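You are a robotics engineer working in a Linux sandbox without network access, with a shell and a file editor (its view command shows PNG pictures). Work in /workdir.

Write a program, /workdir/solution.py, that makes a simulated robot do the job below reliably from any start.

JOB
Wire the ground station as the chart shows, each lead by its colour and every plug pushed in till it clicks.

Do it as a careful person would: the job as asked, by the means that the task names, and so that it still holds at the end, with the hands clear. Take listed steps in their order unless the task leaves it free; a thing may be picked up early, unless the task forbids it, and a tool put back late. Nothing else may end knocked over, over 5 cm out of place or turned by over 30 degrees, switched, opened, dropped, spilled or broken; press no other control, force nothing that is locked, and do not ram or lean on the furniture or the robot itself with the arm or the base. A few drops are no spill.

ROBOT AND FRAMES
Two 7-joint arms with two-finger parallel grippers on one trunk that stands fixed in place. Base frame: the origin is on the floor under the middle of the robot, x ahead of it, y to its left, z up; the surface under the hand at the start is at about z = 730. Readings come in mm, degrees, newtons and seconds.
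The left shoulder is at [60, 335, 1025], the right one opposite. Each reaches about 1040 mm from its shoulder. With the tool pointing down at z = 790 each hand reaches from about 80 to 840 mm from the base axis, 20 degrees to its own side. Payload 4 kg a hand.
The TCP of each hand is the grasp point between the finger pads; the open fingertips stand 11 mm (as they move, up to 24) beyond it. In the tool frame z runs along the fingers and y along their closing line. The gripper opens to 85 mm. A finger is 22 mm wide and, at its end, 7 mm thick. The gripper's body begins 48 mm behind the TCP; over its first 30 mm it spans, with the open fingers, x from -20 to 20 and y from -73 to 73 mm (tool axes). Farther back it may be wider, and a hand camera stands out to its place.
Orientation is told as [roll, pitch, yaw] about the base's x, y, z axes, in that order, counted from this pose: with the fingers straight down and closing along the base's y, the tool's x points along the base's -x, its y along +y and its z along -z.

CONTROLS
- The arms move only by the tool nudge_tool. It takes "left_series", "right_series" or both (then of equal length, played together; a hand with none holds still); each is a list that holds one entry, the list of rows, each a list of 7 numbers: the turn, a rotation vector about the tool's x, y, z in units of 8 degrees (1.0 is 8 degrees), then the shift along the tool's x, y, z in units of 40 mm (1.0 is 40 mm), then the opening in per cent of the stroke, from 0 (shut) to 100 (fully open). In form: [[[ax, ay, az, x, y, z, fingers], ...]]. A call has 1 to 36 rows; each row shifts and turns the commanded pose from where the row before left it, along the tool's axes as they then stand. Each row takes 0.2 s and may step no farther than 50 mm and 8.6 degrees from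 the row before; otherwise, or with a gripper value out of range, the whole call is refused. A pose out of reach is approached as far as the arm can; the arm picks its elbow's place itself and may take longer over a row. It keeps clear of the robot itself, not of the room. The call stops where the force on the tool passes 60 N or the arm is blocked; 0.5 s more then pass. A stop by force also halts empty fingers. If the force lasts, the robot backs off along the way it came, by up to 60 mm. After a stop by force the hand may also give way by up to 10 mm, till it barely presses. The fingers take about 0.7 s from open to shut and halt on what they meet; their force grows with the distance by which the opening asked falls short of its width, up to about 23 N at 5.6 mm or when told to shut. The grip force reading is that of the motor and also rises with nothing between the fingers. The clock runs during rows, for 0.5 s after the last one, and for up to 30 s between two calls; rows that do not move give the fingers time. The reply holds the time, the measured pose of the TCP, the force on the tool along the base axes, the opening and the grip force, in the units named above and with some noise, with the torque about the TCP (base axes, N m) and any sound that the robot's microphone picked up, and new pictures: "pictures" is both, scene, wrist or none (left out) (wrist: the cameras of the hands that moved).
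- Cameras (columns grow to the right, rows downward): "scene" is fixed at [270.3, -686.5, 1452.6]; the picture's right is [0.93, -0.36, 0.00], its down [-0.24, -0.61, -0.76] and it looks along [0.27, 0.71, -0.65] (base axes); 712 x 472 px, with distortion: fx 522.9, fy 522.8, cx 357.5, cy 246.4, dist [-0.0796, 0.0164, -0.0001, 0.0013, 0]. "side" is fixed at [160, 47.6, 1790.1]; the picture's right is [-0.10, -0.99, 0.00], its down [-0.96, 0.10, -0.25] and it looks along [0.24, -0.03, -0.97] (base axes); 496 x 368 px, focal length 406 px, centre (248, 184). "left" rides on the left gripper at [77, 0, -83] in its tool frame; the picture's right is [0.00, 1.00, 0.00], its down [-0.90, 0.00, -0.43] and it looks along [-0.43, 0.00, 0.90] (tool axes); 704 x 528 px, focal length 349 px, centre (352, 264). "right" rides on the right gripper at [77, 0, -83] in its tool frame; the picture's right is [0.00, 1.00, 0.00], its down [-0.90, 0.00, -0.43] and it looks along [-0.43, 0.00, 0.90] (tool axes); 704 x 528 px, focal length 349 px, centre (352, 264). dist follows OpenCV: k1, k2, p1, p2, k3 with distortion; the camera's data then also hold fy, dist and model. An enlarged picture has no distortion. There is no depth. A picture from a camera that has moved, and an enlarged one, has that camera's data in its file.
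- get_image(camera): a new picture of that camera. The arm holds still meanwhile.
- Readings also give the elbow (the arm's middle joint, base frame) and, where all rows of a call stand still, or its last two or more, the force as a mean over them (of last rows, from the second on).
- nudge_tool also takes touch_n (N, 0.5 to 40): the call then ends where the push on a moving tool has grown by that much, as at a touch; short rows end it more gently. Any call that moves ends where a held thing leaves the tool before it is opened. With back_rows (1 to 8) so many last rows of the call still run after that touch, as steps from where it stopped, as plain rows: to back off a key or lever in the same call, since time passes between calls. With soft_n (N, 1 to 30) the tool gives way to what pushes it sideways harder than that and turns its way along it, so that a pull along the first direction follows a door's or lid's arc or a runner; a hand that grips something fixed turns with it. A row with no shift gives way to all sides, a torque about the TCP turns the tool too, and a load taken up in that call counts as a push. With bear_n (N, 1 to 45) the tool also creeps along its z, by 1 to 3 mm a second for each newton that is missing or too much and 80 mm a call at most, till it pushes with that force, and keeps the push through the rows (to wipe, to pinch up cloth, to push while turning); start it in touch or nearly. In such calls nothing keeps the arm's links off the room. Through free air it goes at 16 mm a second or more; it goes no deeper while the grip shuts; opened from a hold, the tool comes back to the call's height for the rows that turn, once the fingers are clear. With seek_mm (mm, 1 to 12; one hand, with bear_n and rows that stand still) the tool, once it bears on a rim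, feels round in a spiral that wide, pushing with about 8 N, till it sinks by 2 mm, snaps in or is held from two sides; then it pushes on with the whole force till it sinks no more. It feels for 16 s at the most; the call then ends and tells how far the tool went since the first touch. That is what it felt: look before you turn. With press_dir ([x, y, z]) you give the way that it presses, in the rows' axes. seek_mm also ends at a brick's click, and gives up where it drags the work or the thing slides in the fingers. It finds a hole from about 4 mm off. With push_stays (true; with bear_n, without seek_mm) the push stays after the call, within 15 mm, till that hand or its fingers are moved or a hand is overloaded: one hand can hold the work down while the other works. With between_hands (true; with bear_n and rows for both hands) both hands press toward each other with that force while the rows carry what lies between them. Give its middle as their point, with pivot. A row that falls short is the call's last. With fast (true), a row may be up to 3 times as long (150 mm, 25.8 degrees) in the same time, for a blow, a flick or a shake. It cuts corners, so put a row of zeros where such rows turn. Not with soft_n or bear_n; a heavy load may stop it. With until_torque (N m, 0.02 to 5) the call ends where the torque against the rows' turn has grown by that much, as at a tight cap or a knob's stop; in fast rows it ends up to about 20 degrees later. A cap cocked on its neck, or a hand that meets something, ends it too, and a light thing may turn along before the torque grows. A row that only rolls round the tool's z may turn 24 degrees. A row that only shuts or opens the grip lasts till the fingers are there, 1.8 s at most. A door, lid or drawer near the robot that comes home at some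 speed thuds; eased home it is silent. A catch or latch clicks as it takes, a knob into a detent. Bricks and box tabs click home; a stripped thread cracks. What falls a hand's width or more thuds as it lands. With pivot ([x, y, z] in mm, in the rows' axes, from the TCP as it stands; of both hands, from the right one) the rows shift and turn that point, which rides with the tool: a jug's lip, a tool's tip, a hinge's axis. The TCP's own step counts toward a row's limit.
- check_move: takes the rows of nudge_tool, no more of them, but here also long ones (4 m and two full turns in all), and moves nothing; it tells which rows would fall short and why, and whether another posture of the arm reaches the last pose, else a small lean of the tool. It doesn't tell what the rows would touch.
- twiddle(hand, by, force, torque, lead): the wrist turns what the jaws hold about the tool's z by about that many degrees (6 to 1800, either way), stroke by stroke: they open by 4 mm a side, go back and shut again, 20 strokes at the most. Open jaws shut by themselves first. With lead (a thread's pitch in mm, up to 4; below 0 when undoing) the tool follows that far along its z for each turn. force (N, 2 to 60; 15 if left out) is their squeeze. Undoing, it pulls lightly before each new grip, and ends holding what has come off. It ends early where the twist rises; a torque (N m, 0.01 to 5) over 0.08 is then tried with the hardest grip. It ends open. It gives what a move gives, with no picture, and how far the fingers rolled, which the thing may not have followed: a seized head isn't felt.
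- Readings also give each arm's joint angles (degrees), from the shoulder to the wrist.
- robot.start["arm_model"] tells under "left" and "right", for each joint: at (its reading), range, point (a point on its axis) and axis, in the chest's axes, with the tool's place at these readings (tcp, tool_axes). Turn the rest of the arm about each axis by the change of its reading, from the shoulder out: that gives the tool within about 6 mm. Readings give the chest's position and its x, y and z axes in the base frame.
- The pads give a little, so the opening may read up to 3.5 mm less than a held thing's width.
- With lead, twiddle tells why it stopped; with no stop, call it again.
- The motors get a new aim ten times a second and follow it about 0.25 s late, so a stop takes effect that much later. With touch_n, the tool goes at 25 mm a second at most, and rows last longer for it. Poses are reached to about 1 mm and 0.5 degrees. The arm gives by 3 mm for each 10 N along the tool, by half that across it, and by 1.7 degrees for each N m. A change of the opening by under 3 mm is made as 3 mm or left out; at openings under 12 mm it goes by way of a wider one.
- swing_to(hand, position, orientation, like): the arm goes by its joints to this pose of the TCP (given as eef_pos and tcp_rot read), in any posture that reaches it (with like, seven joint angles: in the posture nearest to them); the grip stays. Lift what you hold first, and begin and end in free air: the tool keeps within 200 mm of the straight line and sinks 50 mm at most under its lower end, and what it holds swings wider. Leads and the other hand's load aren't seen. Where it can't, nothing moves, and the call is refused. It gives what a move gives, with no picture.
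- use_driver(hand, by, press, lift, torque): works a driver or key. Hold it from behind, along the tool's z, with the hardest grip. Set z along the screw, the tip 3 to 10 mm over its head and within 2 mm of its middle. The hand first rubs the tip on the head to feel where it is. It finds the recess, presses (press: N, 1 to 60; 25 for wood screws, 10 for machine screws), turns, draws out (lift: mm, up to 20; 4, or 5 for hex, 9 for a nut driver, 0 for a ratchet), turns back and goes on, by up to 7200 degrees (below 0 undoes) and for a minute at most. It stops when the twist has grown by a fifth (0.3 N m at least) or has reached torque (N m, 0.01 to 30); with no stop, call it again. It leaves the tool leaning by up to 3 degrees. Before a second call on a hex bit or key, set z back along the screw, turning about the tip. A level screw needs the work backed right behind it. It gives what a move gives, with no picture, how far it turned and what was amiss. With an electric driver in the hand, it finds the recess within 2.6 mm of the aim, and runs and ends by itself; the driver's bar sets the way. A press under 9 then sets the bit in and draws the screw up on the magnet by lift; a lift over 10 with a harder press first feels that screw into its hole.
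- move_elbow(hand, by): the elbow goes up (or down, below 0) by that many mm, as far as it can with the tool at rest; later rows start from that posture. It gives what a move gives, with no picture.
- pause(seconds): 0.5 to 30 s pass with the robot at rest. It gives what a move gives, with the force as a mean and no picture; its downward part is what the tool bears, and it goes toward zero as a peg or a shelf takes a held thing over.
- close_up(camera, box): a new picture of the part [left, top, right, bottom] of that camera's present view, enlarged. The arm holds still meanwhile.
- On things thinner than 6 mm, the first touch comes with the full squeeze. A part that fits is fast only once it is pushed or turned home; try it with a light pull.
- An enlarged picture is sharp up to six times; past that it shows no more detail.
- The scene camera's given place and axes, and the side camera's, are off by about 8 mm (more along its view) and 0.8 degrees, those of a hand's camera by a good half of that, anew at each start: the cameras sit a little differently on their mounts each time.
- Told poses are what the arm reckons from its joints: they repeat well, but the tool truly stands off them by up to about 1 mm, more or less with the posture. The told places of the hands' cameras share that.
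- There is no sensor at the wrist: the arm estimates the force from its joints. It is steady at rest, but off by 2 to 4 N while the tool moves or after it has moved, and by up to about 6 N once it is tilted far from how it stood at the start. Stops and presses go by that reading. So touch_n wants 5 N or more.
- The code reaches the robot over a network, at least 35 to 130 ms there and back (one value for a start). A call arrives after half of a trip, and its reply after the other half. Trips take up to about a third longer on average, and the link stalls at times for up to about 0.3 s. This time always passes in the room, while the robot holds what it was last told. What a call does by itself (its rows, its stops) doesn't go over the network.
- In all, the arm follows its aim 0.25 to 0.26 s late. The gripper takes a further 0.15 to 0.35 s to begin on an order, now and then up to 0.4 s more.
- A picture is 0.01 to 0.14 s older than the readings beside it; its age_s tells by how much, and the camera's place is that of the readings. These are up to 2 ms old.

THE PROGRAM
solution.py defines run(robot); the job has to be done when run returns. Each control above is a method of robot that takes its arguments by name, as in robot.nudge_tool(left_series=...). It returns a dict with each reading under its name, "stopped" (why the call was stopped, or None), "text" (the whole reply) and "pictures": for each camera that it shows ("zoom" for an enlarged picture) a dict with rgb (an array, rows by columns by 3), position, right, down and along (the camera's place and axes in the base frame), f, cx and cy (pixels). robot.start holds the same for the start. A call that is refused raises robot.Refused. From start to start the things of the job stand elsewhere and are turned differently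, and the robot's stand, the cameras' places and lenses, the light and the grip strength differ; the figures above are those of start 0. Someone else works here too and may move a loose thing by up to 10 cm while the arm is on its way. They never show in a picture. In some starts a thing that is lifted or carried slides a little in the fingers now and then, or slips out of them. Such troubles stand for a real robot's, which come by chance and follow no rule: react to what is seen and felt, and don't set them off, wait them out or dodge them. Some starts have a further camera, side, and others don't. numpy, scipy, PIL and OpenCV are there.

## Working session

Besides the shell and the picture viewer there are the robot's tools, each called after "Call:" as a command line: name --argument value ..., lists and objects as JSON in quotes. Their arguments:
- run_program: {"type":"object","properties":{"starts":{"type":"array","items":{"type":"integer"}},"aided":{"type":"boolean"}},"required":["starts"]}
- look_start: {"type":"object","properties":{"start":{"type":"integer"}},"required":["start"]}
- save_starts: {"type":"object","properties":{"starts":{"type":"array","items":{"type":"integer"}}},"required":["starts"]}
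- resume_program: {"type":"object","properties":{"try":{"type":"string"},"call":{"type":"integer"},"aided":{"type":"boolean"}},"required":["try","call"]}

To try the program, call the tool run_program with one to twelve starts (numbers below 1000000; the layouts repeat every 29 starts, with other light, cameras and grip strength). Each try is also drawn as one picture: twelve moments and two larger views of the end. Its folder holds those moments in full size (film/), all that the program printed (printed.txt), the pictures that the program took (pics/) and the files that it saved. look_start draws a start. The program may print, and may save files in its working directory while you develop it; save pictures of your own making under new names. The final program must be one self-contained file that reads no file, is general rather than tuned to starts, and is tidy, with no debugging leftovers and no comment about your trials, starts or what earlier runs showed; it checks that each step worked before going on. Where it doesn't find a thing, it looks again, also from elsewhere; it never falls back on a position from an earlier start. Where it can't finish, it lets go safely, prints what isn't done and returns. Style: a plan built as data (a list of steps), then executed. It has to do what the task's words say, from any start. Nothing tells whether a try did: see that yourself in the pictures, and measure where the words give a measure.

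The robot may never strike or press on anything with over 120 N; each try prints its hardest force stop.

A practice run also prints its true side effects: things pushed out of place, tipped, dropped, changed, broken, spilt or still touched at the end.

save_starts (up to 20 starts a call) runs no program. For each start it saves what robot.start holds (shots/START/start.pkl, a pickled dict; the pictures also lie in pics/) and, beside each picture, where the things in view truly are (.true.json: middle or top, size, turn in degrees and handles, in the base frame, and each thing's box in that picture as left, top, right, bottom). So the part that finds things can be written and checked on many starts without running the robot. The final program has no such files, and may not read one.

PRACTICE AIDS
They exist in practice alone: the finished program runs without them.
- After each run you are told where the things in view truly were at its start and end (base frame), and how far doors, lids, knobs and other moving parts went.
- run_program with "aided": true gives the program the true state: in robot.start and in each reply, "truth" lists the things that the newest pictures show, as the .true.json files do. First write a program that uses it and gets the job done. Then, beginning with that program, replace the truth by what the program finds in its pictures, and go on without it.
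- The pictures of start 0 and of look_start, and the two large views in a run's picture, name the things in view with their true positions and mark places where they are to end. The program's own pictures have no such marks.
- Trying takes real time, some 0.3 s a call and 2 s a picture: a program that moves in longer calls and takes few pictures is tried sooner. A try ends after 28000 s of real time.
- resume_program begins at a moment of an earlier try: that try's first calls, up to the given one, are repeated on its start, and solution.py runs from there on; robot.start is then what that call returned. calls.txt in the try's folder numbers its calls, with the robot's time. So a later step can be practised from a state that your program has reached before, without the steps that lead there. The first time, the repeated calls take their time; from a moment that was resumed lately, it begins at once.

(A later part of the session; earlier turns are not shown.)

```bash
cd /workdir && ls && ls runs | tail -20 && wc -l src/*.py && cat dev/build.py && cat dev/lg.sh
```

```text
dev
pics
runs
shots
solution.py
src
src_v1
src_v2
start0
014_start22
014_start25
014_start26
014_start27
014_start28
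014_start3
014_start7
014_start8
015_start3
016_start3
017_start0
017_start1
017_start13
017_start14
017_start28
017_start3
018_start1
018_start26
018_start3
018_start32
  149 src/a_head.py
  431 src/b_vision.py
  245 src/c_robot.py
  345 src/d_plan.py
  380 src/e_job.py
   89 src/z_debug.py
 1639 total
import sys, ast
src=''.join(open(f'src/{n}.py').read() for n in ('a_head','b_vision','c_robot','d_plan','e_job'))
if 'final' in sys.argv:
    lines=src.split('\n'); drop=set()
    for n in ast.walk(ast.parse(src)):
        if isinstance(n,ast.Expr) and isinstance(n.value,ast.Call) and getattr(n.value.func,'id','').startswith('note'):
            drop|=set(range(n.lineno-1,n.end_lineno))
    src='\n'.join(l for i,l in enumerate(lines) if i not in drop)
else:
    src+=open('src/z_debug.py').read()
    for a in sys.argv[1:]: src+=open(a).read()
ast.parse(src); open('solution.py','w').write(src); print(len(src.split('\n')),'lines')
#!/bin/bash
# brief log
grep -v "check \|  text\|force on the tool changed\|inspect \|hover \|  grip change\|seat \|STEP\| down \| held \|calib" $1/log.txt | cut -c1-${2:-200}
```

```bash
cd /workdir && cat src/a_head.py src/b_vision.py
```

```text
"""Wire the ground station as its chart shows.

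The hand cameras find the row of sockets and are calibrated on it. The plan, a list of steps, then takes
each plug from the table, measures it in the fingers against its socket and pushes it in till it clicks.

Poses are 4 x 4 matrices, lengths mm, angles degrees. Work is planned in the station frame: its origin is
on the table below the leftmost socket, x points into the units' fronts, y to the left and z up. A plug's
frame lies in the middle of its body, with x toward the pin.
"""
import itertools
from collections import Counter, namedtuple
from contextlib import contextmanager
from functools import lru_cache

import cv2
import numpy as np
from numpy.linalg import inv, norm
from scipy import ndimage
from scipy.optimize import least_squares
from scipy.spatial.transform import Rotation

# ---------------------------------------------------------------- the job and its parts

CHART = {
    "yellow": ("recorder AV IN", "receiver AV OUT"),
    "red": ("receiver 12 V", "battery OUT A"),
    "blue": ("battery OUT B", "monitor 12 V"),
    "white": ("recorder SCREEN", "monitor VIDEO"),
}

Socket = namedtuple("Socket", "y shape")
SOCKETS = {
    "recorder SCREEN": Socket(0, "slot"),
    "recorder AV IN": Socket(-60, "round"),
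    "receiver AV OUT": Socket(-170, "round"),
    "receiver 12 V": Socket(-230, "round"),
    "battery OUT A": Socket(-345, "round"),
    "battery OUT B": Socket(-405, "round"),
    "monitor 12 V": Socket(-540, "round"),
    "monitor VIDEO": Socket(-610, "slot"),
}
ROW_MIDDLE = -305.0
SOCKET_Z = 40.0
TABLE_Z = 730.0

# The grey rim round a socket and the hole in it, each as half width, half height and corner radius.
RIMS = {"round": ((7.75, 7.75, 7.75), (2.8, 2.8, 2.8)), "slot": ((12.0, 7.1, 2.0), (8.0, 3.0, 0.5))}

# The units as boxes: lowest and highest corner.
UNITS = [
    ((0, -88, 0), (76, 28, 70)),          # recorder
    ((0, -258, 0), (76, -142, 70)),       # receiver
    ((50, -255, 70), (76, -145, 125)),    # its aerials
    ((0, -438, 0), (96, -312, 80)),       # battery
    ((0, -659, 0), (50, -491, 186)),      # monitor
    ((-20, -659, 72), (0, -491, 186)),    # its hood
]

# Each lead with the width and height of its plugs' bodies and the lengths of their pins and of its cord.
Lead = namedtuple("Lead", "colour width height pin cord")
LEADS = {lead.colour: lead for lead in (
    Lead("yellow", 13, 13, 14, 240),
    Lead("red", 13, 13, 10, 240),
    Lead("blue", 13, 13, 10, 255),
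    Lead("white", 21, 12, 9, 800),
)}
BODY = 14.0      # from a plug's middle to either end of its body
TAIL = 24.0      # from its middle to the end of the strain relief


class Trouble(Exception):
    """A step did not work out."""


# ---------------------------------------------------------------- geometry

def pose(position=(0, 0, 0), roll=0.0, pitch=0.0, yaw=0.0):
    matrix = np.eye(4)
    matrix[:3, :3] = Rotation.from_euler("xyz", [roll, pitch, yaw], degrees=True).as_matrix()
    matrix[:3, 3] = position
    return matrix


def twist(values):
    """The small displacement given as a shift and three angles."""
    return pose(values[:3], *values[3:])


def shifted(matrix, shift):
    return pose(shift) @ matrix


def apply(matrix, points):
    return np.asarray(points, float) @ matrix[:3, :3].T + matrix[:3, 3]


def heading(matrix):
    return float(np.degrees(np.arctan2(matrix[1, 0], matrix[0, 0])))


def wrapped(angle):
    return (angle + 180.0) % 360.0 - 180.0


def turn_between(first, second):
    """The rotation vector from one pose to another, in the first one's axes."""
    return Rotation.from_matrix(first[:3, :3].T @ second[:3, :3]).as_rotvec(degrees=True)


def between(first, second, count):
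    """So many even steps from one pose to another, the first pose left out."""
    turn = turn_between(first, second)
    steps = []
    for part in np.arange(1, count + 1) / count:
        step = np.eye(4)
        step[:3, :3] = first[:3, :3] @ Rotation.from_rotvec(turn * part, degrees=True).as_matrix()
        step[:3, 3] = first[:3, 3] + part * (second[:3, 3] - first[:3, 3])
        steps.append(step)
    return steps


def sampled(way, step, turn):
    """The poses along a way, at most so many mm and degrees apart, its first pose left out."""
    poses = []
    for first, second in zip(way, way[1:]):
        count = max(norm(second[:3, 3] - first[:3, 3]) / step, norm(turn_between(first, second)) / turn, 1)
        poses += between(first, second, int(np.ceil(count)))
    return poses


def lattice(xs, ys, zs):
    return np.stack(np.meshgrid(xs, ys, zs, indexing="ij"), -1).astype(float)


def box_distance(points, low, high):
    """Signed distance of points from a box."""
    beyond = np.maximum(np.subtract(low, points), np.subtract(points, high))
    return norm(np.maximum(beyond, 0), axis=-1) + np.minimum(beyond.max(-1), 0)


def socket_point(name):
    return np.array([0.0, SOCKETS[name].y, SOCKET_Z])


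def plug_before(point, gap):
    """A plug in line with the socket at this point, its body so far from the unit's front."""
    return pose(np.subtract(point, (BODY + gap, 0, 0)))


# ---------------------------------------------------------------- pictures

class View:
    """A picture with its camera's pose (x right, y down, z along the view)."""

    def __init__(self, picture, side, frame, mount):
        self.rgb = np.asarray(picture["rgb"])
        self.side = side
        self.focal = float(picture["f"])
        self.centre = np.array([picture["cx"], picture["cy"]]) - 0.5
        axes = np.array([picture["right"], picture["down"], picture["along"]]).T
        self.told = pose(picture["position"])
        self.told[:3, :3] = Rotation.from_matrix(axes).as_matrix()
        self.place(frame, mount)

    def place(self, frame, mount):
        self.pose = inv(frame) @ self.told @ mount
        self.eye = self.pose[:3, 3]

    def project(self, points):
        seen = (np.asarray(points, float) - self.eye) @ self.pose[:3, :3]
        return seen[..., :2] / np.maximum(seen[..., 2:], 1e-3) * self.focal + self.centre

    def scale(self, point):
        """Pixels per mm at a point."""
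        return self.focal / max((point - self.eye) @ self.pose[:3, 2], 1.0)

    def hit(self, pixel, axis, level):
        """Where a pixel's ray meets the plane on which one coordinate has this level."""
        ray = self.pose[:3, :3] @ np.append((pixel - self.centre) / self.focal, 1.0)
        return self.eye + ray * (level - self.eye[axis]) / ray[axis]

    def shows(self, pixels, margin=0):
        size = np.array(self.rgb.shape[1::-1])
        return np.all((pixels >= margin) & (pixels < size - 1 - margin), axis=-1)

    def sample(self, image, points):
        return lookup(image, self.project(points))

    def greyness(self):
        return self.rgb.min(2).astype(np.float32)


def lookup(image, pixels):
    pixels = np.clip(pixels, -1e4, 1e4).astype(np.float32)
    return cv2.remap(image, pixels[..., 0], pixels[..., 1], cv2.INTER_LINEAR)


def table_colour(view):
    """The colour of the bare table in a picture, or None if it shows too little of it."""
    pixels = view.rgb[::3, ::3].reshape(-1, 3) + 6.0
    red, blue = np.log(pixels[:, 0] / pixels[:, 1]), np.log(pixels[:, 2] / pixels[:, 1])
    beige = (red > -0.05) & (red < 0.35) & (blue > -0.6) & (red - blue > 0.08) & (pixels[:, 1] > 45)
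    return np.median(pixels[beige], 0) if beige.mean() > 0.05 else None


def colour_maps(view, table):
    """How much each pixel looks like each lead and like the table, from 0 to 1."""
    relative = np.log((cv2.GaussianBlur(view.rgb.astype(np.float32), (0, 0), 0.7) + 6) / np.float32(table))
    red, light, blue = relative[..., 0] - relative[..., 1], relative[..., 1], relative[..., 2] - relative[..., 1]
    cool = blue - red

    def ramp(values, none, full):
        return np.clip((values - none) / (full - none), 0, 1).astype(np.float32)

    return {
        "yellow": ramp(blue, -0.15, -0.7) * ramp(red, 0.5, 0.3) * ramp(red, -0.35, -0.2),
        "red": ramp(red, 0.2, 0.9) * ramp(blue + 0.1 * red, -0.3, -0.1),
        "blue": ramp(cool, 0.55, 1.15),
        "white": ramp(cool, 0.04, 0.18) * ramp(light + blue, -0.15, 0.25) * ramp(cool, 0.8, 0.55),
        "table": ramp(np.hypot(red, blue), 0.2, 0.1) * ramp(light + blue, 0.45, 0.3) * ramp(light, -1.2, -0.9),
    }


def find_edges(image, pixels, normals, reach, blur):
    """How far along each normal the image falls most steeply, and by how much it falls there."""
    steps = np.arange(-reach - 2 * blur, reach + 2 * blur + 0.25, 0.5)
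    profiles = lookup(image, pixels[:, None] + steps[None, :, None] * normals[:, None])
    fall = -ndimage.gaussian_filter1d(profiles, 2 * blur, axis=1, order=1, mode="nearest") * 5 * blur
    best = np.argmax(fall * np.exp(-0.5 * (steps / reach) ** 2), axis=1).clip(1, len(steps) - 2)
    before, peak, after = (fall[np.arange(len(best)), best + k] for k in (-1, 0, 1))
    offset = (0.5 * (before - after) / np.minimum(before - 2 * peak + after, -1e-6)).clip(-1, 1)
    return steps[best] + 0.5 * offset, peak


# ---------------------------------------------------------------- sockets

def rounded_distance(ys, zs, shape):
    """Signed distance from a rectangle with round corners."""
    width, height, radius = shape
    dy, dz = abs(ys) - width + radius, abs(zs) - height + radius
    return np.hypot(np.maximum(dy, 0), np.maximum(dz, 0)) + np.minimum(np.maximum(dy, dz), 0) - radius


def rim_template(shape, pitch):
    rim, hole = RIMS[shape]
    ys, zs = (np.arange(-int((half + 3) / pitch), int((half + 3) / pitch) + 1) * pitch for half in rim[:2])
    ys, zs = np.meshgrid(ys, zs, indexing="ij")
    inside = np.minimum(-rounded_distance(ys, zs, rim), rounded_distance(ys, zs, hole))
    return np.clip(0.5 + inside / 2, 0, 1).astype(np.float32)


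def rim_likeness(view, grey, shape, x, ys, zs):
    """How well a socket's rim fits at each place of an upright plane."""
    template = rim_template(shape, ys[1] - ys[0])
    patch = view.sample(grey, lattice([x], ys, zs)[0])
    likeness = cv2.matchTemplate(patch, template, cv2.TM_CCOEFF_NORMED)
    return np.pad(likeness, [(size // 2, size // 2) for size in template.shape])


def socket_candidates(view):
    """Everything in a picture that looks like a socket, as (shape, point at the sockets' height)."""
    grey = view.greyness()
    xs = view.eye[0] + np.arange(60, 520, 6.0)
    ys = view.eye[1] + np.arange(-420, 420, 0.8)
    zs = SOCKET_Z + np.arange(-16, 16, 0.8)
    found = []
    for shape in RIMS:
        likeness = np.array([rim_likeness(view, grey, shape, x, ys, zs) for x in xs])
        best = likeness.max(2)
        for i, j in zip(*np.nonzero((best == ndimage.maximum_filter(best, (13, 25))) & (best > 0.78))):
            pixel = view.project([xs[i], ys[j], zs[likeness[i, j].argmax()]])
            found.append((shape, view.hit(pixel, 2, SOCKET_Z)))
    return found


def match_row(candidates):
    """The pose of the row of sockets that explains most candidates, and how many sockets it explains."""
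    best, best_score, best_count = None, 0.0, 0
    points = np.array([point for _, point in candidates]).reshape(-1, 3)
    model = np.array([socket_point(name) for name in SOCKETS])
    unlike = np.array([[shape != socket.shape for shape, _ in candidates] for socket in SOCKETS.values()])
    for i, j in itertools.permutations(range(len(points)), 2):
        span = points[i] - points[j]
        yaw = np.degrees(np.arctan2(-span[0], span[1]))
        for a, b in itertools.combinations(range(len(model)), 2):
            if abs(yaw) > 30 or unlike[a, i] or unlike[b, j] or abs(norm(span) - model[a, 1] + model[b, 1]) > 20:
                continue
            row = pose((points[i] + points[j]) / 2, yaw=yaw) @ pose(-(model[a] + model[b]) / 2)
            misses = (norm(apply(row, model)[:, None] - points, axis=2) + 1e3 * unlike).min(1)
            score = np.maximum(1 - (misses / 25) ** 2, 0).sum()
            if score > best_score:
                best, best_score, best_count = row, score, int((misses < 20).sum())
    return best, best_count


def trace_rim(view, shape, point, reach=1.5):
    """The middle of the socket's rim near a point of the units' front, or None if too little of it shows."""
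    width, height, radius = RIMS[shape][0]
    angles = np.radians(np.arange(0, 360, 7.5))
    rays = np.stack([0 * angles, np.cos(angles), np.sin(angles)], 1)
    radii = np.arange(5, 15, 0.02)
    distance = rounded_distance(rays[:, 1:2] * radii, rays[:, 2:3] * radii, (width, height, radius))
    rim = rays * radii[abs(distance).argmin(1)][:, None]
    along = np.roll(rim, -1, 0) - np.roll(rim, 1, 0)
    outward = np.cross(along, [1, 0, 0]) / norm(along, axis=1, keepdims=True)
    grey = view.greyness()
    point = np.array(point, float)
    for reach in (reach, 1.0, 0.8):
        pixels = view.project(point + rim)
        normals = view.project(point + rim + outward) - pixels
        stretch = norm(normals, axis=1)
        offsets, falls = find_edges(grey, pixels, normals / stretch[:, None], max(reach * stretch.mean(), 1.5),
                                    max(0.15 * stretch.mean(), 0.7))
        offsets = offsets / stretch
        good = view.shows(pixels, 3) & (falls > max(0.4 * np.percentile(falls, 80), 8))
        if good.mean() < 0.4:
            return None
        fit = least_squares(lambda v: np.append(outward[good, 1:] @ v[:2] + v[2] - offsets[good], v[2]),
                            np.zeros(3), loss="cauchy", f_scale=0.2)
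        point[1:] += fit.x[:2]
    return point if (abs(fit.fun[:-1]) < 0.5).sum() > 0.4 * len(rim) else None


def sight_socket(view, name, reach):
    """Where a socket shows within reach of its expected place, as a point of the units' front, or None."""
    shape, point = SOCKETS[name].shape, socket_point(name)
    if not view.shows(view.project(point), 10):
        return None
    ys = point[1] + np.arange(-reach - 16, reach + 16, 0.5)
    zs = point[2] + np.arange(-reach - 12, reach + 12, 0.5)
    likeness = rim_likeness(view, view.greyness(), shape, 0, ys, zs)
    j, k = np.unravel_index(likeness.argmax(), likeness.shape)
    return trace_rim(view, shape, (0, ys[j], zs[k])) if likeness[j, k] > 0.75 else None


def calibrate(views, frame, mounts, reach):
    """Fit the station's frame and both cameras' mounts to the sockets in the views.

    Returns the frame, the mounts and the number of sightings per camera that agree with them.
    """
    sightings = []
    for view in views:
        view.place(frame, mounts[view.side])
        seen = {name: sight_socket(view, name, reach) for name in SOCKETS}
        seen = {name: point for name, point in seen.items() if point is not None}
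        if seen:
            sightings.append((view, np.array([socket_point(name) for name in seen]), view.project(list(seen.values()))))

    def unpack(values):
        return frame @ pose(values[:3], yaw=values[3]), {"left": twist(values[4:10]), "right": twist(values[10:])}

    def misses(values):
        new_frame, new_mounts = unpack(values)
        result = []
        for view, points, pixels in sightings:
            view.place(new_frame, new_mounts[view.side])
            result.append((view.project(points) - pixels) * norm(points - view.eye, axis=1)[:, None] / view.focal)
        return result

    def residuals(values):
        height = (unpack(values)[0][2, 3] - TABLE_Z) / 0.25
        return np.concatenate([miss.ravel() / 0.5 for miss in misses(values)]
                              + [values[4:] / np.tile([4, 4, 6, 0.4, 0.4, 0.4], 2), 0.01 * values[:4], [height]])

    fit = least_squares(residuals, np.zeros(16), loss="soft_l1")
    counts = dict.fromkeys(mounts, 0)
    for (view, _, _), miss in zip(sightings, misses(fit.x)):
        counts[view.side] += int((norm(miss, axis=1) < 1.5).sum())
    note("calib", np.round(fit.x[4:], 2), counts, len(fit.fun) // 2 - 8, np.concatenate(misses(fit.x)).std())
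    return *unpack(fit.x), counts


# ---------------------------------------------------------------- plugs

def plug_solids(lead):
    """Points that span a plug's body, its strain relief and the start of its cord."""
    radius = 1.8
    ball = lattice(*[np.linspace(0, 1, 4)] * 3).reshape(-1, 3)
    ball = ball[ball.max(1) == 1]
    corner = np.array([BODY, lead.width / 2, lead.height / 2]) - radius + radius * ball / norm(ball, axis=1)[:, None]
    body = np.concatenate([corner * signs for signs in itertools.product((-1, 1), repeat=3)])
    angles = np.radians(np.arange(0, 360, 15))

    def circle(x, size):
        return np.stack([x + 0 * angles, size * np.cos(angles), size * np.sin(angles)], 1)

    return (body, np.concatenate([circle(-BODY, 4.2), circle(-TAIL, 2.7)]),
            np.concatenate([circle(2 - TAIL, 2.8), circle(-TAIL - 20, 5)]))


def hull_of(pixels):
    return cv2.convexHull(np.clip(pixels, -1e4, 1e4).astype(np.float32))


def silhouette(view, solids, plug):
    """Points of the plug, in its own frame, that lie on its outline in a view, and the outward normals."""
    scale = view.scale(plug[:3, 3])
    shown = [view.project(apply(plug, solid)) for solid in solids]
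    hulls = [hull_of(pixels) for pixels in shown]
    points, normals = [], []
    for index in (0, 1):
        order = cv2.convexHull(shown[index].astype(np.float32), returnPoints=False)[:, 0]
        order = np.append(order, order[0])
        corners = shown[index][order]
        sides = np.diff(corners, axis=0)
        run = np.append(0, np.cumsum(norm(sides, axis=1)))
        for length in np.arange(0, run[-1], 0.8 * scale):
            k = np.searchsorted(run, length, side="right") - 1
            part = (length - run[k]) / (run[k + 1] - run[k])
            pixel = corners[k] + part * sides[k]
            if all(cv2.pointPolygonTest(hull, tuple(pixel), True) < -0.7 * scale
                   for other, hull in enumerate(hulls) if other != index):
                points.append((1 - part) * solids[index][order[k]] + part * solids[index][order[k + 1]])
                normals.append(np.array([sides[k, 1], -sides[k, 0]]) / norm(sides[k]))
    return np.array(points).reshape(-1, 3), np.array(normals).reshape(-1, 2)


def fit_plug(sights, lead, guess, spread, reaches):
    """Fit a plug to its outline in one or more sights.

    The spread tells how far the guess may be off along and about the plug's axes. Returns the pose and the
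    share of the outline that was found in the worst view.
    """
    solids = plug_solids(lead)
    values = np.zeros(6)
    for reach in reaches:
        plug, edges = guess @ twist(values), []
        for view, maps, _ in sights:
            points, normals = silhouette(view, solids, plug)
            if len(points) < 10:
                return guess, 0.0
            scale = view.scale(plug[:3, 3])
            pixels = view.project(apply(plug, points))
            offsets, falls = find_edges(maps[lead.colour], pixels, normals, max(reach * scale, 1.5), max(0.2 * scale, 0.8))
            good = view.shows(pixels, 2) & (falls > 0.25)
            edges.append((view, scale, points, normals, pixels + offsets[:, None] * normals, good))

        def misses(values):
            plug = guess @ twist(values)
            return [(((view.project(apply(plug, points)) - found) * normals).sum(1) / scale)[good]
                    for view, scale, points, normals, found, good in edges]

        def residuals(values):
            width = 0.25 * reach
            softened = [np.sign(miss) * np.sqrt(np.log1p((miss / width) ** 2)) * width / 0.5 for miss in misses(values)]
            return np.concatenate(softened + [values / spread])

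        values = least_squares(residuals, values, method="lm").x
    shares = [(abs(miss) < 0.6).sum() / len(edge[2]) for miss, edge in zip(misses(values), edges)]
    note_fit(sights, lead, guess, guess @ twist(values), edges, shares)
    return guess @ twist(values), min(shares)


def plug_pattern(lead, yaw, pitch):
    """Weights whose sum over a colour map seen from above is near 1 on a plug with this heading."""
    steps = np.arange(-40, 40.1, pitch)
    local = apply(pose(yaw=-yaw), lattice(steps, steps, [0])[:, :, 0])
    x, y, half = local[..., 0], abs(local[..., 1]), lead.width / 2
    parts = [
        (0.4, (abs(x) < BODY - 2) & (y < half - 1)),
        (0.35, (abs(x) < BODY - 2) & (y < half - 1) & (y > half - 3.5)),
        (0.25, (x < -BODY - 2) & (x > -34) & (y < 1.8)),
        (-0.5, (abs(x) < BODY) & (y > half + 4) & (y < half + 8)),
        (-0.35, (x > BODY + 4) & (x < BODY + 16) & (y < half)),
        (-0.3, (x < -BODY - 5) & (x > -30) & (y > 5.5) & (y < half + 4)),
    ]
    return sum(weight * part / part.sum() for weight, part in parts).astype(np.float32)


Sight = namedtuple("Sight", "view maps usable")


def other_leads(maps, colour):
    return np.max([maps[other] for other in LEADS if other != colour], 0)


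class Ground:
    """A patch of the table seen from above, as colour maps."""

    def __init__(self, sights, low, high, pitch, level=6.0):
        """Each place is taken from the sights that see it most steeply."""
        self.low, self.pitch = np.array(low, float), pitch
        self.points = lattice(np.arange(low[0], high[0], pitch), np.arange(low[1], high[1], pitch), [level])[:, :, 0]
        pixels = [sight.view.project(self.points) for sight in sights]
        distances = np.array([np.where(lookup(sight.usable, shown) > 0.99,
                                       norm(self.points[..., :2] - sight.view.eye[:2], axis=-1), np.inf)
                              for sight, shown in zip(sights, pixels)])
        chosen = distances < distances.min(0) + 20
        self.maps = {name: np.max([lookup(sight.maps[name], shown) * where
                                   for sight, shown, where in zip(sights, pixels, chosen)], 0) for name in sights[0].maps}

    def read(self, image, points):
        cells = (np.asarray(points)[..., :2] - self.low) / self.pitch
        return ndimage.map_coordinates(image, np.moveaxis(cells, -1, 0), order=1, mode="nearest")

    def distance_from(self, mask):
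        return cv2.distanceTransform((~mask).astype(np.uint8), cv2.DIST_L2, 5) * self.pitch

    def plugs(self, colour, count):
        """The likeliest plugs of a colour, as (score, pose), the best first."""
        lead = LEADS[colour]
        yaws = np.arange(-180, 180, 7.5)
        scores = np.array([cv2.filter2D(self.maps[colour], -1, plug_pattern(lead, yaw, self.pitch),
                                        borderType=cv2.BORDER_CONSTANT) for yaw in yaws])
        best, found = scores.max(0), []
        for _ in range(count):
            at = np.unravel_index(best.argmax(), best.shape)
            plug = pose((*self.points[at][:2], lead.height / 2), yaw=yaws[scores[:, at[0], at[1]].argmax()])
            found.append((float(best[at]), plug))
            local = apply(inv(plug), self.points)
            best[(abs(local[..., 0] + 3) < 28) & (abs(local[..., 1]) < lead.width - 2)] = 0
        return found


def seat_gap(sight, colour, socket):
    """How far the body of the plug in a socket stands off the unit, or None if no plug shows there."""
    lead, y = LEADS[colour], SOCKETS[socket].y
    half = lead.width / 2 + 4
    ground = Ground([sight], (-55, y - half), (-8, y + half), 0.25, SOCKET_Z - lead.height / 2)
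    xs = ground.points[:, 0, 0]
    widths = ndimage.uniform_filter1d(ground.maps[colour].sum(1) * ground.pitch, 3)
    full = np.percentile(widths, 80)
    note("seat", socket, full, np.round(widths[::8], 1))
    if full < 0.7 * lead.width:
        return None
    body = ndimage.binary_opening(widths > full - (lead.width - 8.4) / 2, np.ones(12))
    gap = -xs[body.argmax()] - 2 * BODY
    return float(gap) if body.any() and gap < lead.pin + 2 else None


# ---------------------------------------------------------------- cords

LINK = 4.0               # between the points of a traced cord


def trace_cord(sight, colour, plug):
    """The middle line of a lead, from a plug's front on for as far as it shows (a beam search)."""
    view, maps, _ = sight
    worth = cv2.GaussianBlur(np.minimum(maps[colour] + 0.5 * other_leads(maps, colour), 1), (0, 0), 0.8) - 0.55
    axis = apply(plug, lattice(np.arange(BODY, -TAIL, -LINK), [0], [0]).reshape(-1, 3))
    paths = np.array([[view.hit(pixel, 2, 4.0) for pixel in view.project(axis)]])
    angles, scores = np.radians([heading(plug) + 180]), np.zeros(1)
    bends = np.radians(np.arange(-24, 25, 4))
    best, best_score = paths[0], 0.0
    while paths.shape[1] * LINK < LEADS[colour].cord + 2 * (BODY + TAIL) and scores[0] > best_score - 3:
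        angles = angles[:, None] + bends
        points = paths[:, -1:] + LINK * np.stack([np.cos(angles), np.sin(angles), 0 * angles], -1)
        scores = (scores[:, None] + view.sample(worth, points) - 1.5 * bends ** 2 - (points[..., 0] > 0)).ravel()
        angles, points = angles.ravel(), points.reshape(-1, 3)
        order = np.argsort(-scores)
        cells = np.round(np.column_stack([points[order, :2] / 1.5, angles[order] / 0.12]))
        keep = order[np.sort(np.unique(cells, axis=0, return_index=True)[1])[:150]]
        paths = np.concatenate([paths[keep // len(bends)], points[keep, None]], 1)
        angles, scores = angles[keep], scores[keep]
        if scores[0] > best_score:
            best, best_score = paths[0], scores[0]
    return best


def covers(sight, colour, cord):
    """The leads that lie over a traced cord, each with how far along the cord it first does."""
    points = ndimage.map_coordinates(cord, np.meshgrid(np.arange(1, len(cord) - 2, 1 / LINK), range(3)), order=1).T
    shown = {name: sight.view.sample(image, points[None])[0] for name, image in sight.maps.items()}
    hidden = {other: (shown[colour] < 0.4) & (shown[other] > 0.5) for other in LEADS if other != colour}
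    return {other: LINK + float(where.argmax()) for other, where in hidden.items() if where.sum() > 1}


def dragged(chain, index, shifts):
    """The shapes that a chain takes when one of its points is pulled by each of the shifts and the rest trails."""
    link = norm(chain[1] - chain[0])
    chains = np.repeat(chain[None], len(shifts), 0)
    pairs = [(k + 1, k) for k in reversed(range(index))] + [(k - 1, k) for k in range(index + 1, len(chain))]
    for _ in range(16):
        chains[:, index] += shifts / 16
        for ahead, behind in pairs:
            span = chains[:, behind] - chains[:, ahead]
            chains[:, behind] = chains[:, ahead] + span * link / np.maximum(norm(span, axis=1, keepdims=True), link)
    return chains
```

```bash
cd /workdir && cat src/c_robot.py
```

```text
# ---------------------------------------------------------------- the robot

STROKE = 85.0
FINGER = 24.0            # how far the nearly shut fingertips stand beyond the TCP
FINGER_HALF = 11.0
WRIST = 310.0            # from the TCP back to the wrist's middle
WRIST_REACH = (244.0, 727.0)
CAMERA = (77.0, 0.0, -83.0)
TRAVEL_Z = 225.0         # a TCP at this height is above everything on the table's near half
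DOWN = np.diag([-1.0, 1.0, -1.0, 1.0])
PUSH = np.array([0.99, 0.0, 0.14])       # into the units' fronts, a little upward as the arm sags under a push


def hand_pose(position, yaw=0.0, lean=0.0):
    """The tool pointing down, its fingers swung forward by the lean."""
    return pose(position, pitch=-lean, yaw=yaw) @ DOWN


def backed(tool, distance):
    return tool @ pose((0, 0, -distance))


def raised(tool, level):
    return shifted(tool, (0, 0, max(level - tool[2, 3], 0)))


@lru_cache
def gripper_points(opening):
    """Points on the gripper's skin, in the tool frame."""
    half = opening / 2
    boxes = [((-11, 0, -15), (11, half + 7, FINGER)), ((-11, 0, -18), (11, half + 14, 15)),
             ((-15, 0, -35), (15, half + 34, -20)), ((-19, 0, -55), (19, max(half + 44, 58), -35)),
             ((-20, 0, -85), (20, max(half + 53, 64), -55)), ((-38, 0, -230), (38, 38, -105)),
             ((-54, 0, -124), (-30, 20, -88)), ((64, 0, -118), (99, 20, -87)), ((38, 0, -175), (82, 45, -138))]
    points = []
    for low, high in boxes:
        grid = lattice(*[np.linspace(a, b, int(np.ceil((b - a) / 13)) + 1) for a, b in zip(low, high)]).reshape(-1, 3)
        points.append(grid[((grid == high) | (grid == low) & [True, False, True]).any(1)])
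    points = np.concatenate(points)
    return np.concatenate([points, points * [1, -1, 1]])


def clearance(way, opening, boxes):
    """The least distance between the gripper and any of the boxes along a way."""
    skin = gripper_points(opening)
    points = np.concatenate([apply(tool, skin) for tool in way[:1] + sampled(way, 8, 6)])
    least = 30.0
    for low, high in boxes:
        near = np.all((points > np.subtract(low, 30)) & (points < np.add(high, 30)), axis=1)
        least = box_distance(points[near], low, high).min(initial=least)
    return float(least)


class Arm:
    """One arm with its gripper and camera; poses are in the station frame."""

    def __init__(self, cell, side):
        self.cell, self.side = cell, side
        self.sign = 1.0 if side == "left" else -1.0
        start = cell.robot.start
        self.opening = min(start[side + "_gripper_width"], STROKE)
        self.posture = list(start[side + "_joint angles"])
        self.squint = 0.0            # how far aside from the fingers' middle the camera sees what they hold
        self.shoulder = np.add(start["chest position"], (60.0, 333.0 * self.sign, 0.0))

    def read(self, name):
        return self.cell.reading[f"{self.side}_{name}"]

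    @property
    def pose(self):
        return inv(self.cell.frame) @ pose(self.read("eef_pos"), *self.read("tcp_rot")) @ DOWN

    @property
    def force(self):
        return np.array(self.read("contact_force")) @ self.cell.frame[:3, :3]

    @property
    def parking(self):
        return inv(self.cell.frame) @ hand_pose((400, 580 * self.sign, 1060))

    def is_at(self, tool, distance=5.0, angle=3.0):
        return norm(self.pose[:3, 3] - tool[:3, 3]) < distance and norm(turn_between(self.pose, tool)) < angle

    def reach_margin(self, way):
        """How far the wrist stays within the range of distances that the elbow allows."""
        wrists = [(self.cell.frame @ backed(tool, WRIST))[:3, 3] for tool in way[:1] + sampled(way, 15, 6)]
        distances = norm(np.array(wrists) - self.shoulder, axis=1)
        return float(min(distances.min() - WRIST_REACH[0], WRIST_REACH[1] - distances.max()))

    def rows(self, way, step=45.0, turn=8.0):
        poses = [self.pose] + sampled([self.pose] + list(way), step, turn)
        return [[*(turn_between(first, second) / 8).tolist(), *((inv(first) @ second)[:3, 3] / 40).tolist(),
                 100 * self.opening / STROKE] for first, second in zip(poses, poses[1:])]

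    def still(self, count):
        return [[0.0] * 6 + [100 * self.opening / STROKE]] * count

    def route(self, tool):
        """The way to a pose at the travel height. A long one leads round the front, to keep the elbow off the trunk."""
        front = inv(self.cell.frame) @ hand_pose((490, 100 * self.sign, 1040))
        crosses = self.sign * self.pose[1, 3] - 150 > self.sign * front[1, 3] > self.sign * tool[1, 3]
        return [front, tool] if crosses else [tool]

    def can_follow(self, way):
        rows = self.rows(self.route(way[0]) + way[1:], 400, 90)
        try:
            reply = self.cell.robot.check_move(**{self.side + "_series": [rows]})
        except self.cell.robot.Refused:
            return False
        note("check", self.side, reply["text"][:200])
        return "every row is in reach" in reply["text"]

    def move(self, way, step=45.0, rest=0, **options):
        """Follow a way; tells whether the arm got through without being stopped."""
        return self.cell.play({self: self.rows(way, step) + self.still(rest)}, **options)

    def travel(self, way, step=45.0, rest=0, **options):
        through = self.move(way, step, rest, **options)
        if through and not self.is_at(way[-1]) and self.is_at(way[-1], 40, 15):
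            through = self.move(way[-1:], step, 2, **options)
        if not through or not self.is_at(way[-1]):
            raise Trouble(f"the {self.side} hand did not get where it was sent")

    def settle(self, tool):
        """Take out what a longer move leaves of error."""
        for _ in range(2):
            if not self.is_at(tool, 0.35, 0.4):
                self.move([tool], rest=1)

    def set_fingers(self, opening):
        self.opening = min(opening, STROKE)
        self.cell.play({self: self.still(1) + self.still(2)})

    def let_go(self):
        if self.opening == 0:
            self.set_fingers(max(self.read("gripper_width"), 10) + 9)

    def press(self, force, rows=5):
        self.cell.play({self: self.still(rows)}, bear_n=force, press_dir=(PUSH @ self.pose[:3, :3]).tolist())

    def ease(self, idle):
        """Take the push off, so that the hand stands still when it lets go."""
        for _ in range(4):
            push = (idle - self.force)[0]
            if push < 4:
                return
            self.move([shifted(self.pose, (-push / 1.8, 0, 0))], step=4, rest=2)

    def swing(self, tool):
        """Go by the joints to a pose in free air, in a posture like the arm's first one."""
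        target = self.cell.frame @ tool @ DOWN
        angles = Rotation.from_matrix(target[:3, :3]).as_euler("xyz", degrees=True)
        try:
            self.cell.take(self.cell.robot.swing_to(hand=self.side, position=target[:3, 3].tolist(),
                                                    orientation=angles.tolist(), like=self.posture))
        except self.cell.robot.Refused as refusal:
            print(f"the {self.side} arm could not swing: {refusal}")

    def unwind(self):
        """Bring back a shoulder that has tipped over its top, as its first joint would soon come to its end."""
        if self.read("joint angles")[1] < 0:
            self.cell.make_room(self)
            rest = inv(self.cell.frame) @ hand_pose((430, 330 * self.sign, 1130))
            self.move([raised(self.pose, rest[2, 3] - 100), rest], rest=1)
            note("unwind", self.side, self.read("joint angles"))
            if self.read("joint angles")[1] < 0 and self.pose[2, 3] > rest[2, 3] - 110:
                self.swing(rest)
                note("swung", self.side, self.read("joint angles"), self.pose[:3, 3] - rest[:3, 3])

    def look(self, point=None, span=None):
        """A picture, or an enlarged one that is so many mm wide round a point."""
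        robot = self.cell.robot
        if point is None:
            return self.cell.view(self.side, robot.get_image(camera=self.side)["pictures"][self.side])
        lens = self.cell.lenses[self.side]
        lens.pose = self.pose @ self.cell.seats[self.side] @ self.cell.mounts[self.side]
        lens.eye = lens.pose[:3, 3]
        size = np.array(lens.rgb.shape[1::-1])
        box = size * np.clip(span * lens.scale(point) / size[0], 1 / 6, 1)
        corner = np.clip(lens.project(point) - box / 2, 0, size - box)
        reply = robot.close_up(camera=self.side, box=[int(round(v)) for v in (*corner, *(corner + box))])
        return self.cell.view(self.side, reply["pictures"]["zoom"])


class Cell:
    """The robot, with what has been learnt of its cameras and of the station's place."""

    def __init__(self, robot):
        self.robot, self.reading = robot, robot.start
        self.frame = pose((0, 0, TABLE_Z))
        self.clicks = 0
        self.arms = [Arm(self, "left"), Arm(self, "right")]
        self.mounts = {arm.side: np.eye(4) for arm in self.arms}
        self.lenses = {arm.side: self.view(arm.side, robot.start["pictures"][arm.side]) for arm in self.arms}
        self.seats = {arm.side: inv(arm.pose) @ self.lenses[arm.side].pose for arm in self.arms}
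        self.tables = {side: np.array([150.0, 135.0, 110.0]) for side in self.mounts}

    def view(self, side, picture):
        return View(picture, side, self.frame, self.mounts[side])

    def colours(self, view, learn=False):
        """A view's colour maps. The table's hue is learnt from wide views, its brightness from each."""
        seen, known = table_colour(view), self.tables[view.side]
        if seen is not None and learn:
            known = self.tables[view.side] = seen
        return colour_maps(view, known if seen is None else known * seen[1] / known[1])

    def take(self, reply):
        self.reading = reply
        heard = str(reply.get("heard", ""))
        self.clicks += "snap" in heard or "click" in heard
        note_reply(self, reply)

    def play(self, series, **options):
        """Play each arm's rows together; tells whether they ran to their end."""
        length = max(map(len, series.values()))
        series = {arm: rows + arm.still(length - len(rows)) for arm, rows in series.items()}
        for first in range(0, length, 36):
            try:
                self.take(self.robot.nudge_tool(
                    **{arm.side + "_series": [rows[first:first + 36]] for arm, rows in series.items()}, **options))
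            except self.robot.Refused as refusal:
                raise Trouble(f"a move was refused: {refusal}") from refusal
            if self.reading["stopped"]:
                return False
        return True

    def fly(self, targets, strict=True):
        """Bring empty hands to poses above the travel height, together."""
        targets = {arm: tool for arm, tool in targets.items() if not arm.is_at(tool, 3, 1)}
        if targets:
            self.play({arm: arm.rows([raised(arm.pose, TRAVEL_Z), tool]) + arm.still(1) for arm, tool in targets.items()})
        for arm, tool in targets.items():
            if strict and not arm.is_at(tool, 15, 5):
                arm.move([tool], rest=1)
                if not arm.is_at(tool, 15, 5):
                    arm.swing(tool)

    def other(self, arm):
        return self.arms[arm is self.arms[0]]

    def make_room(self, arm):
        self.fly({self.other(arm): self.other(arm).parking})
```

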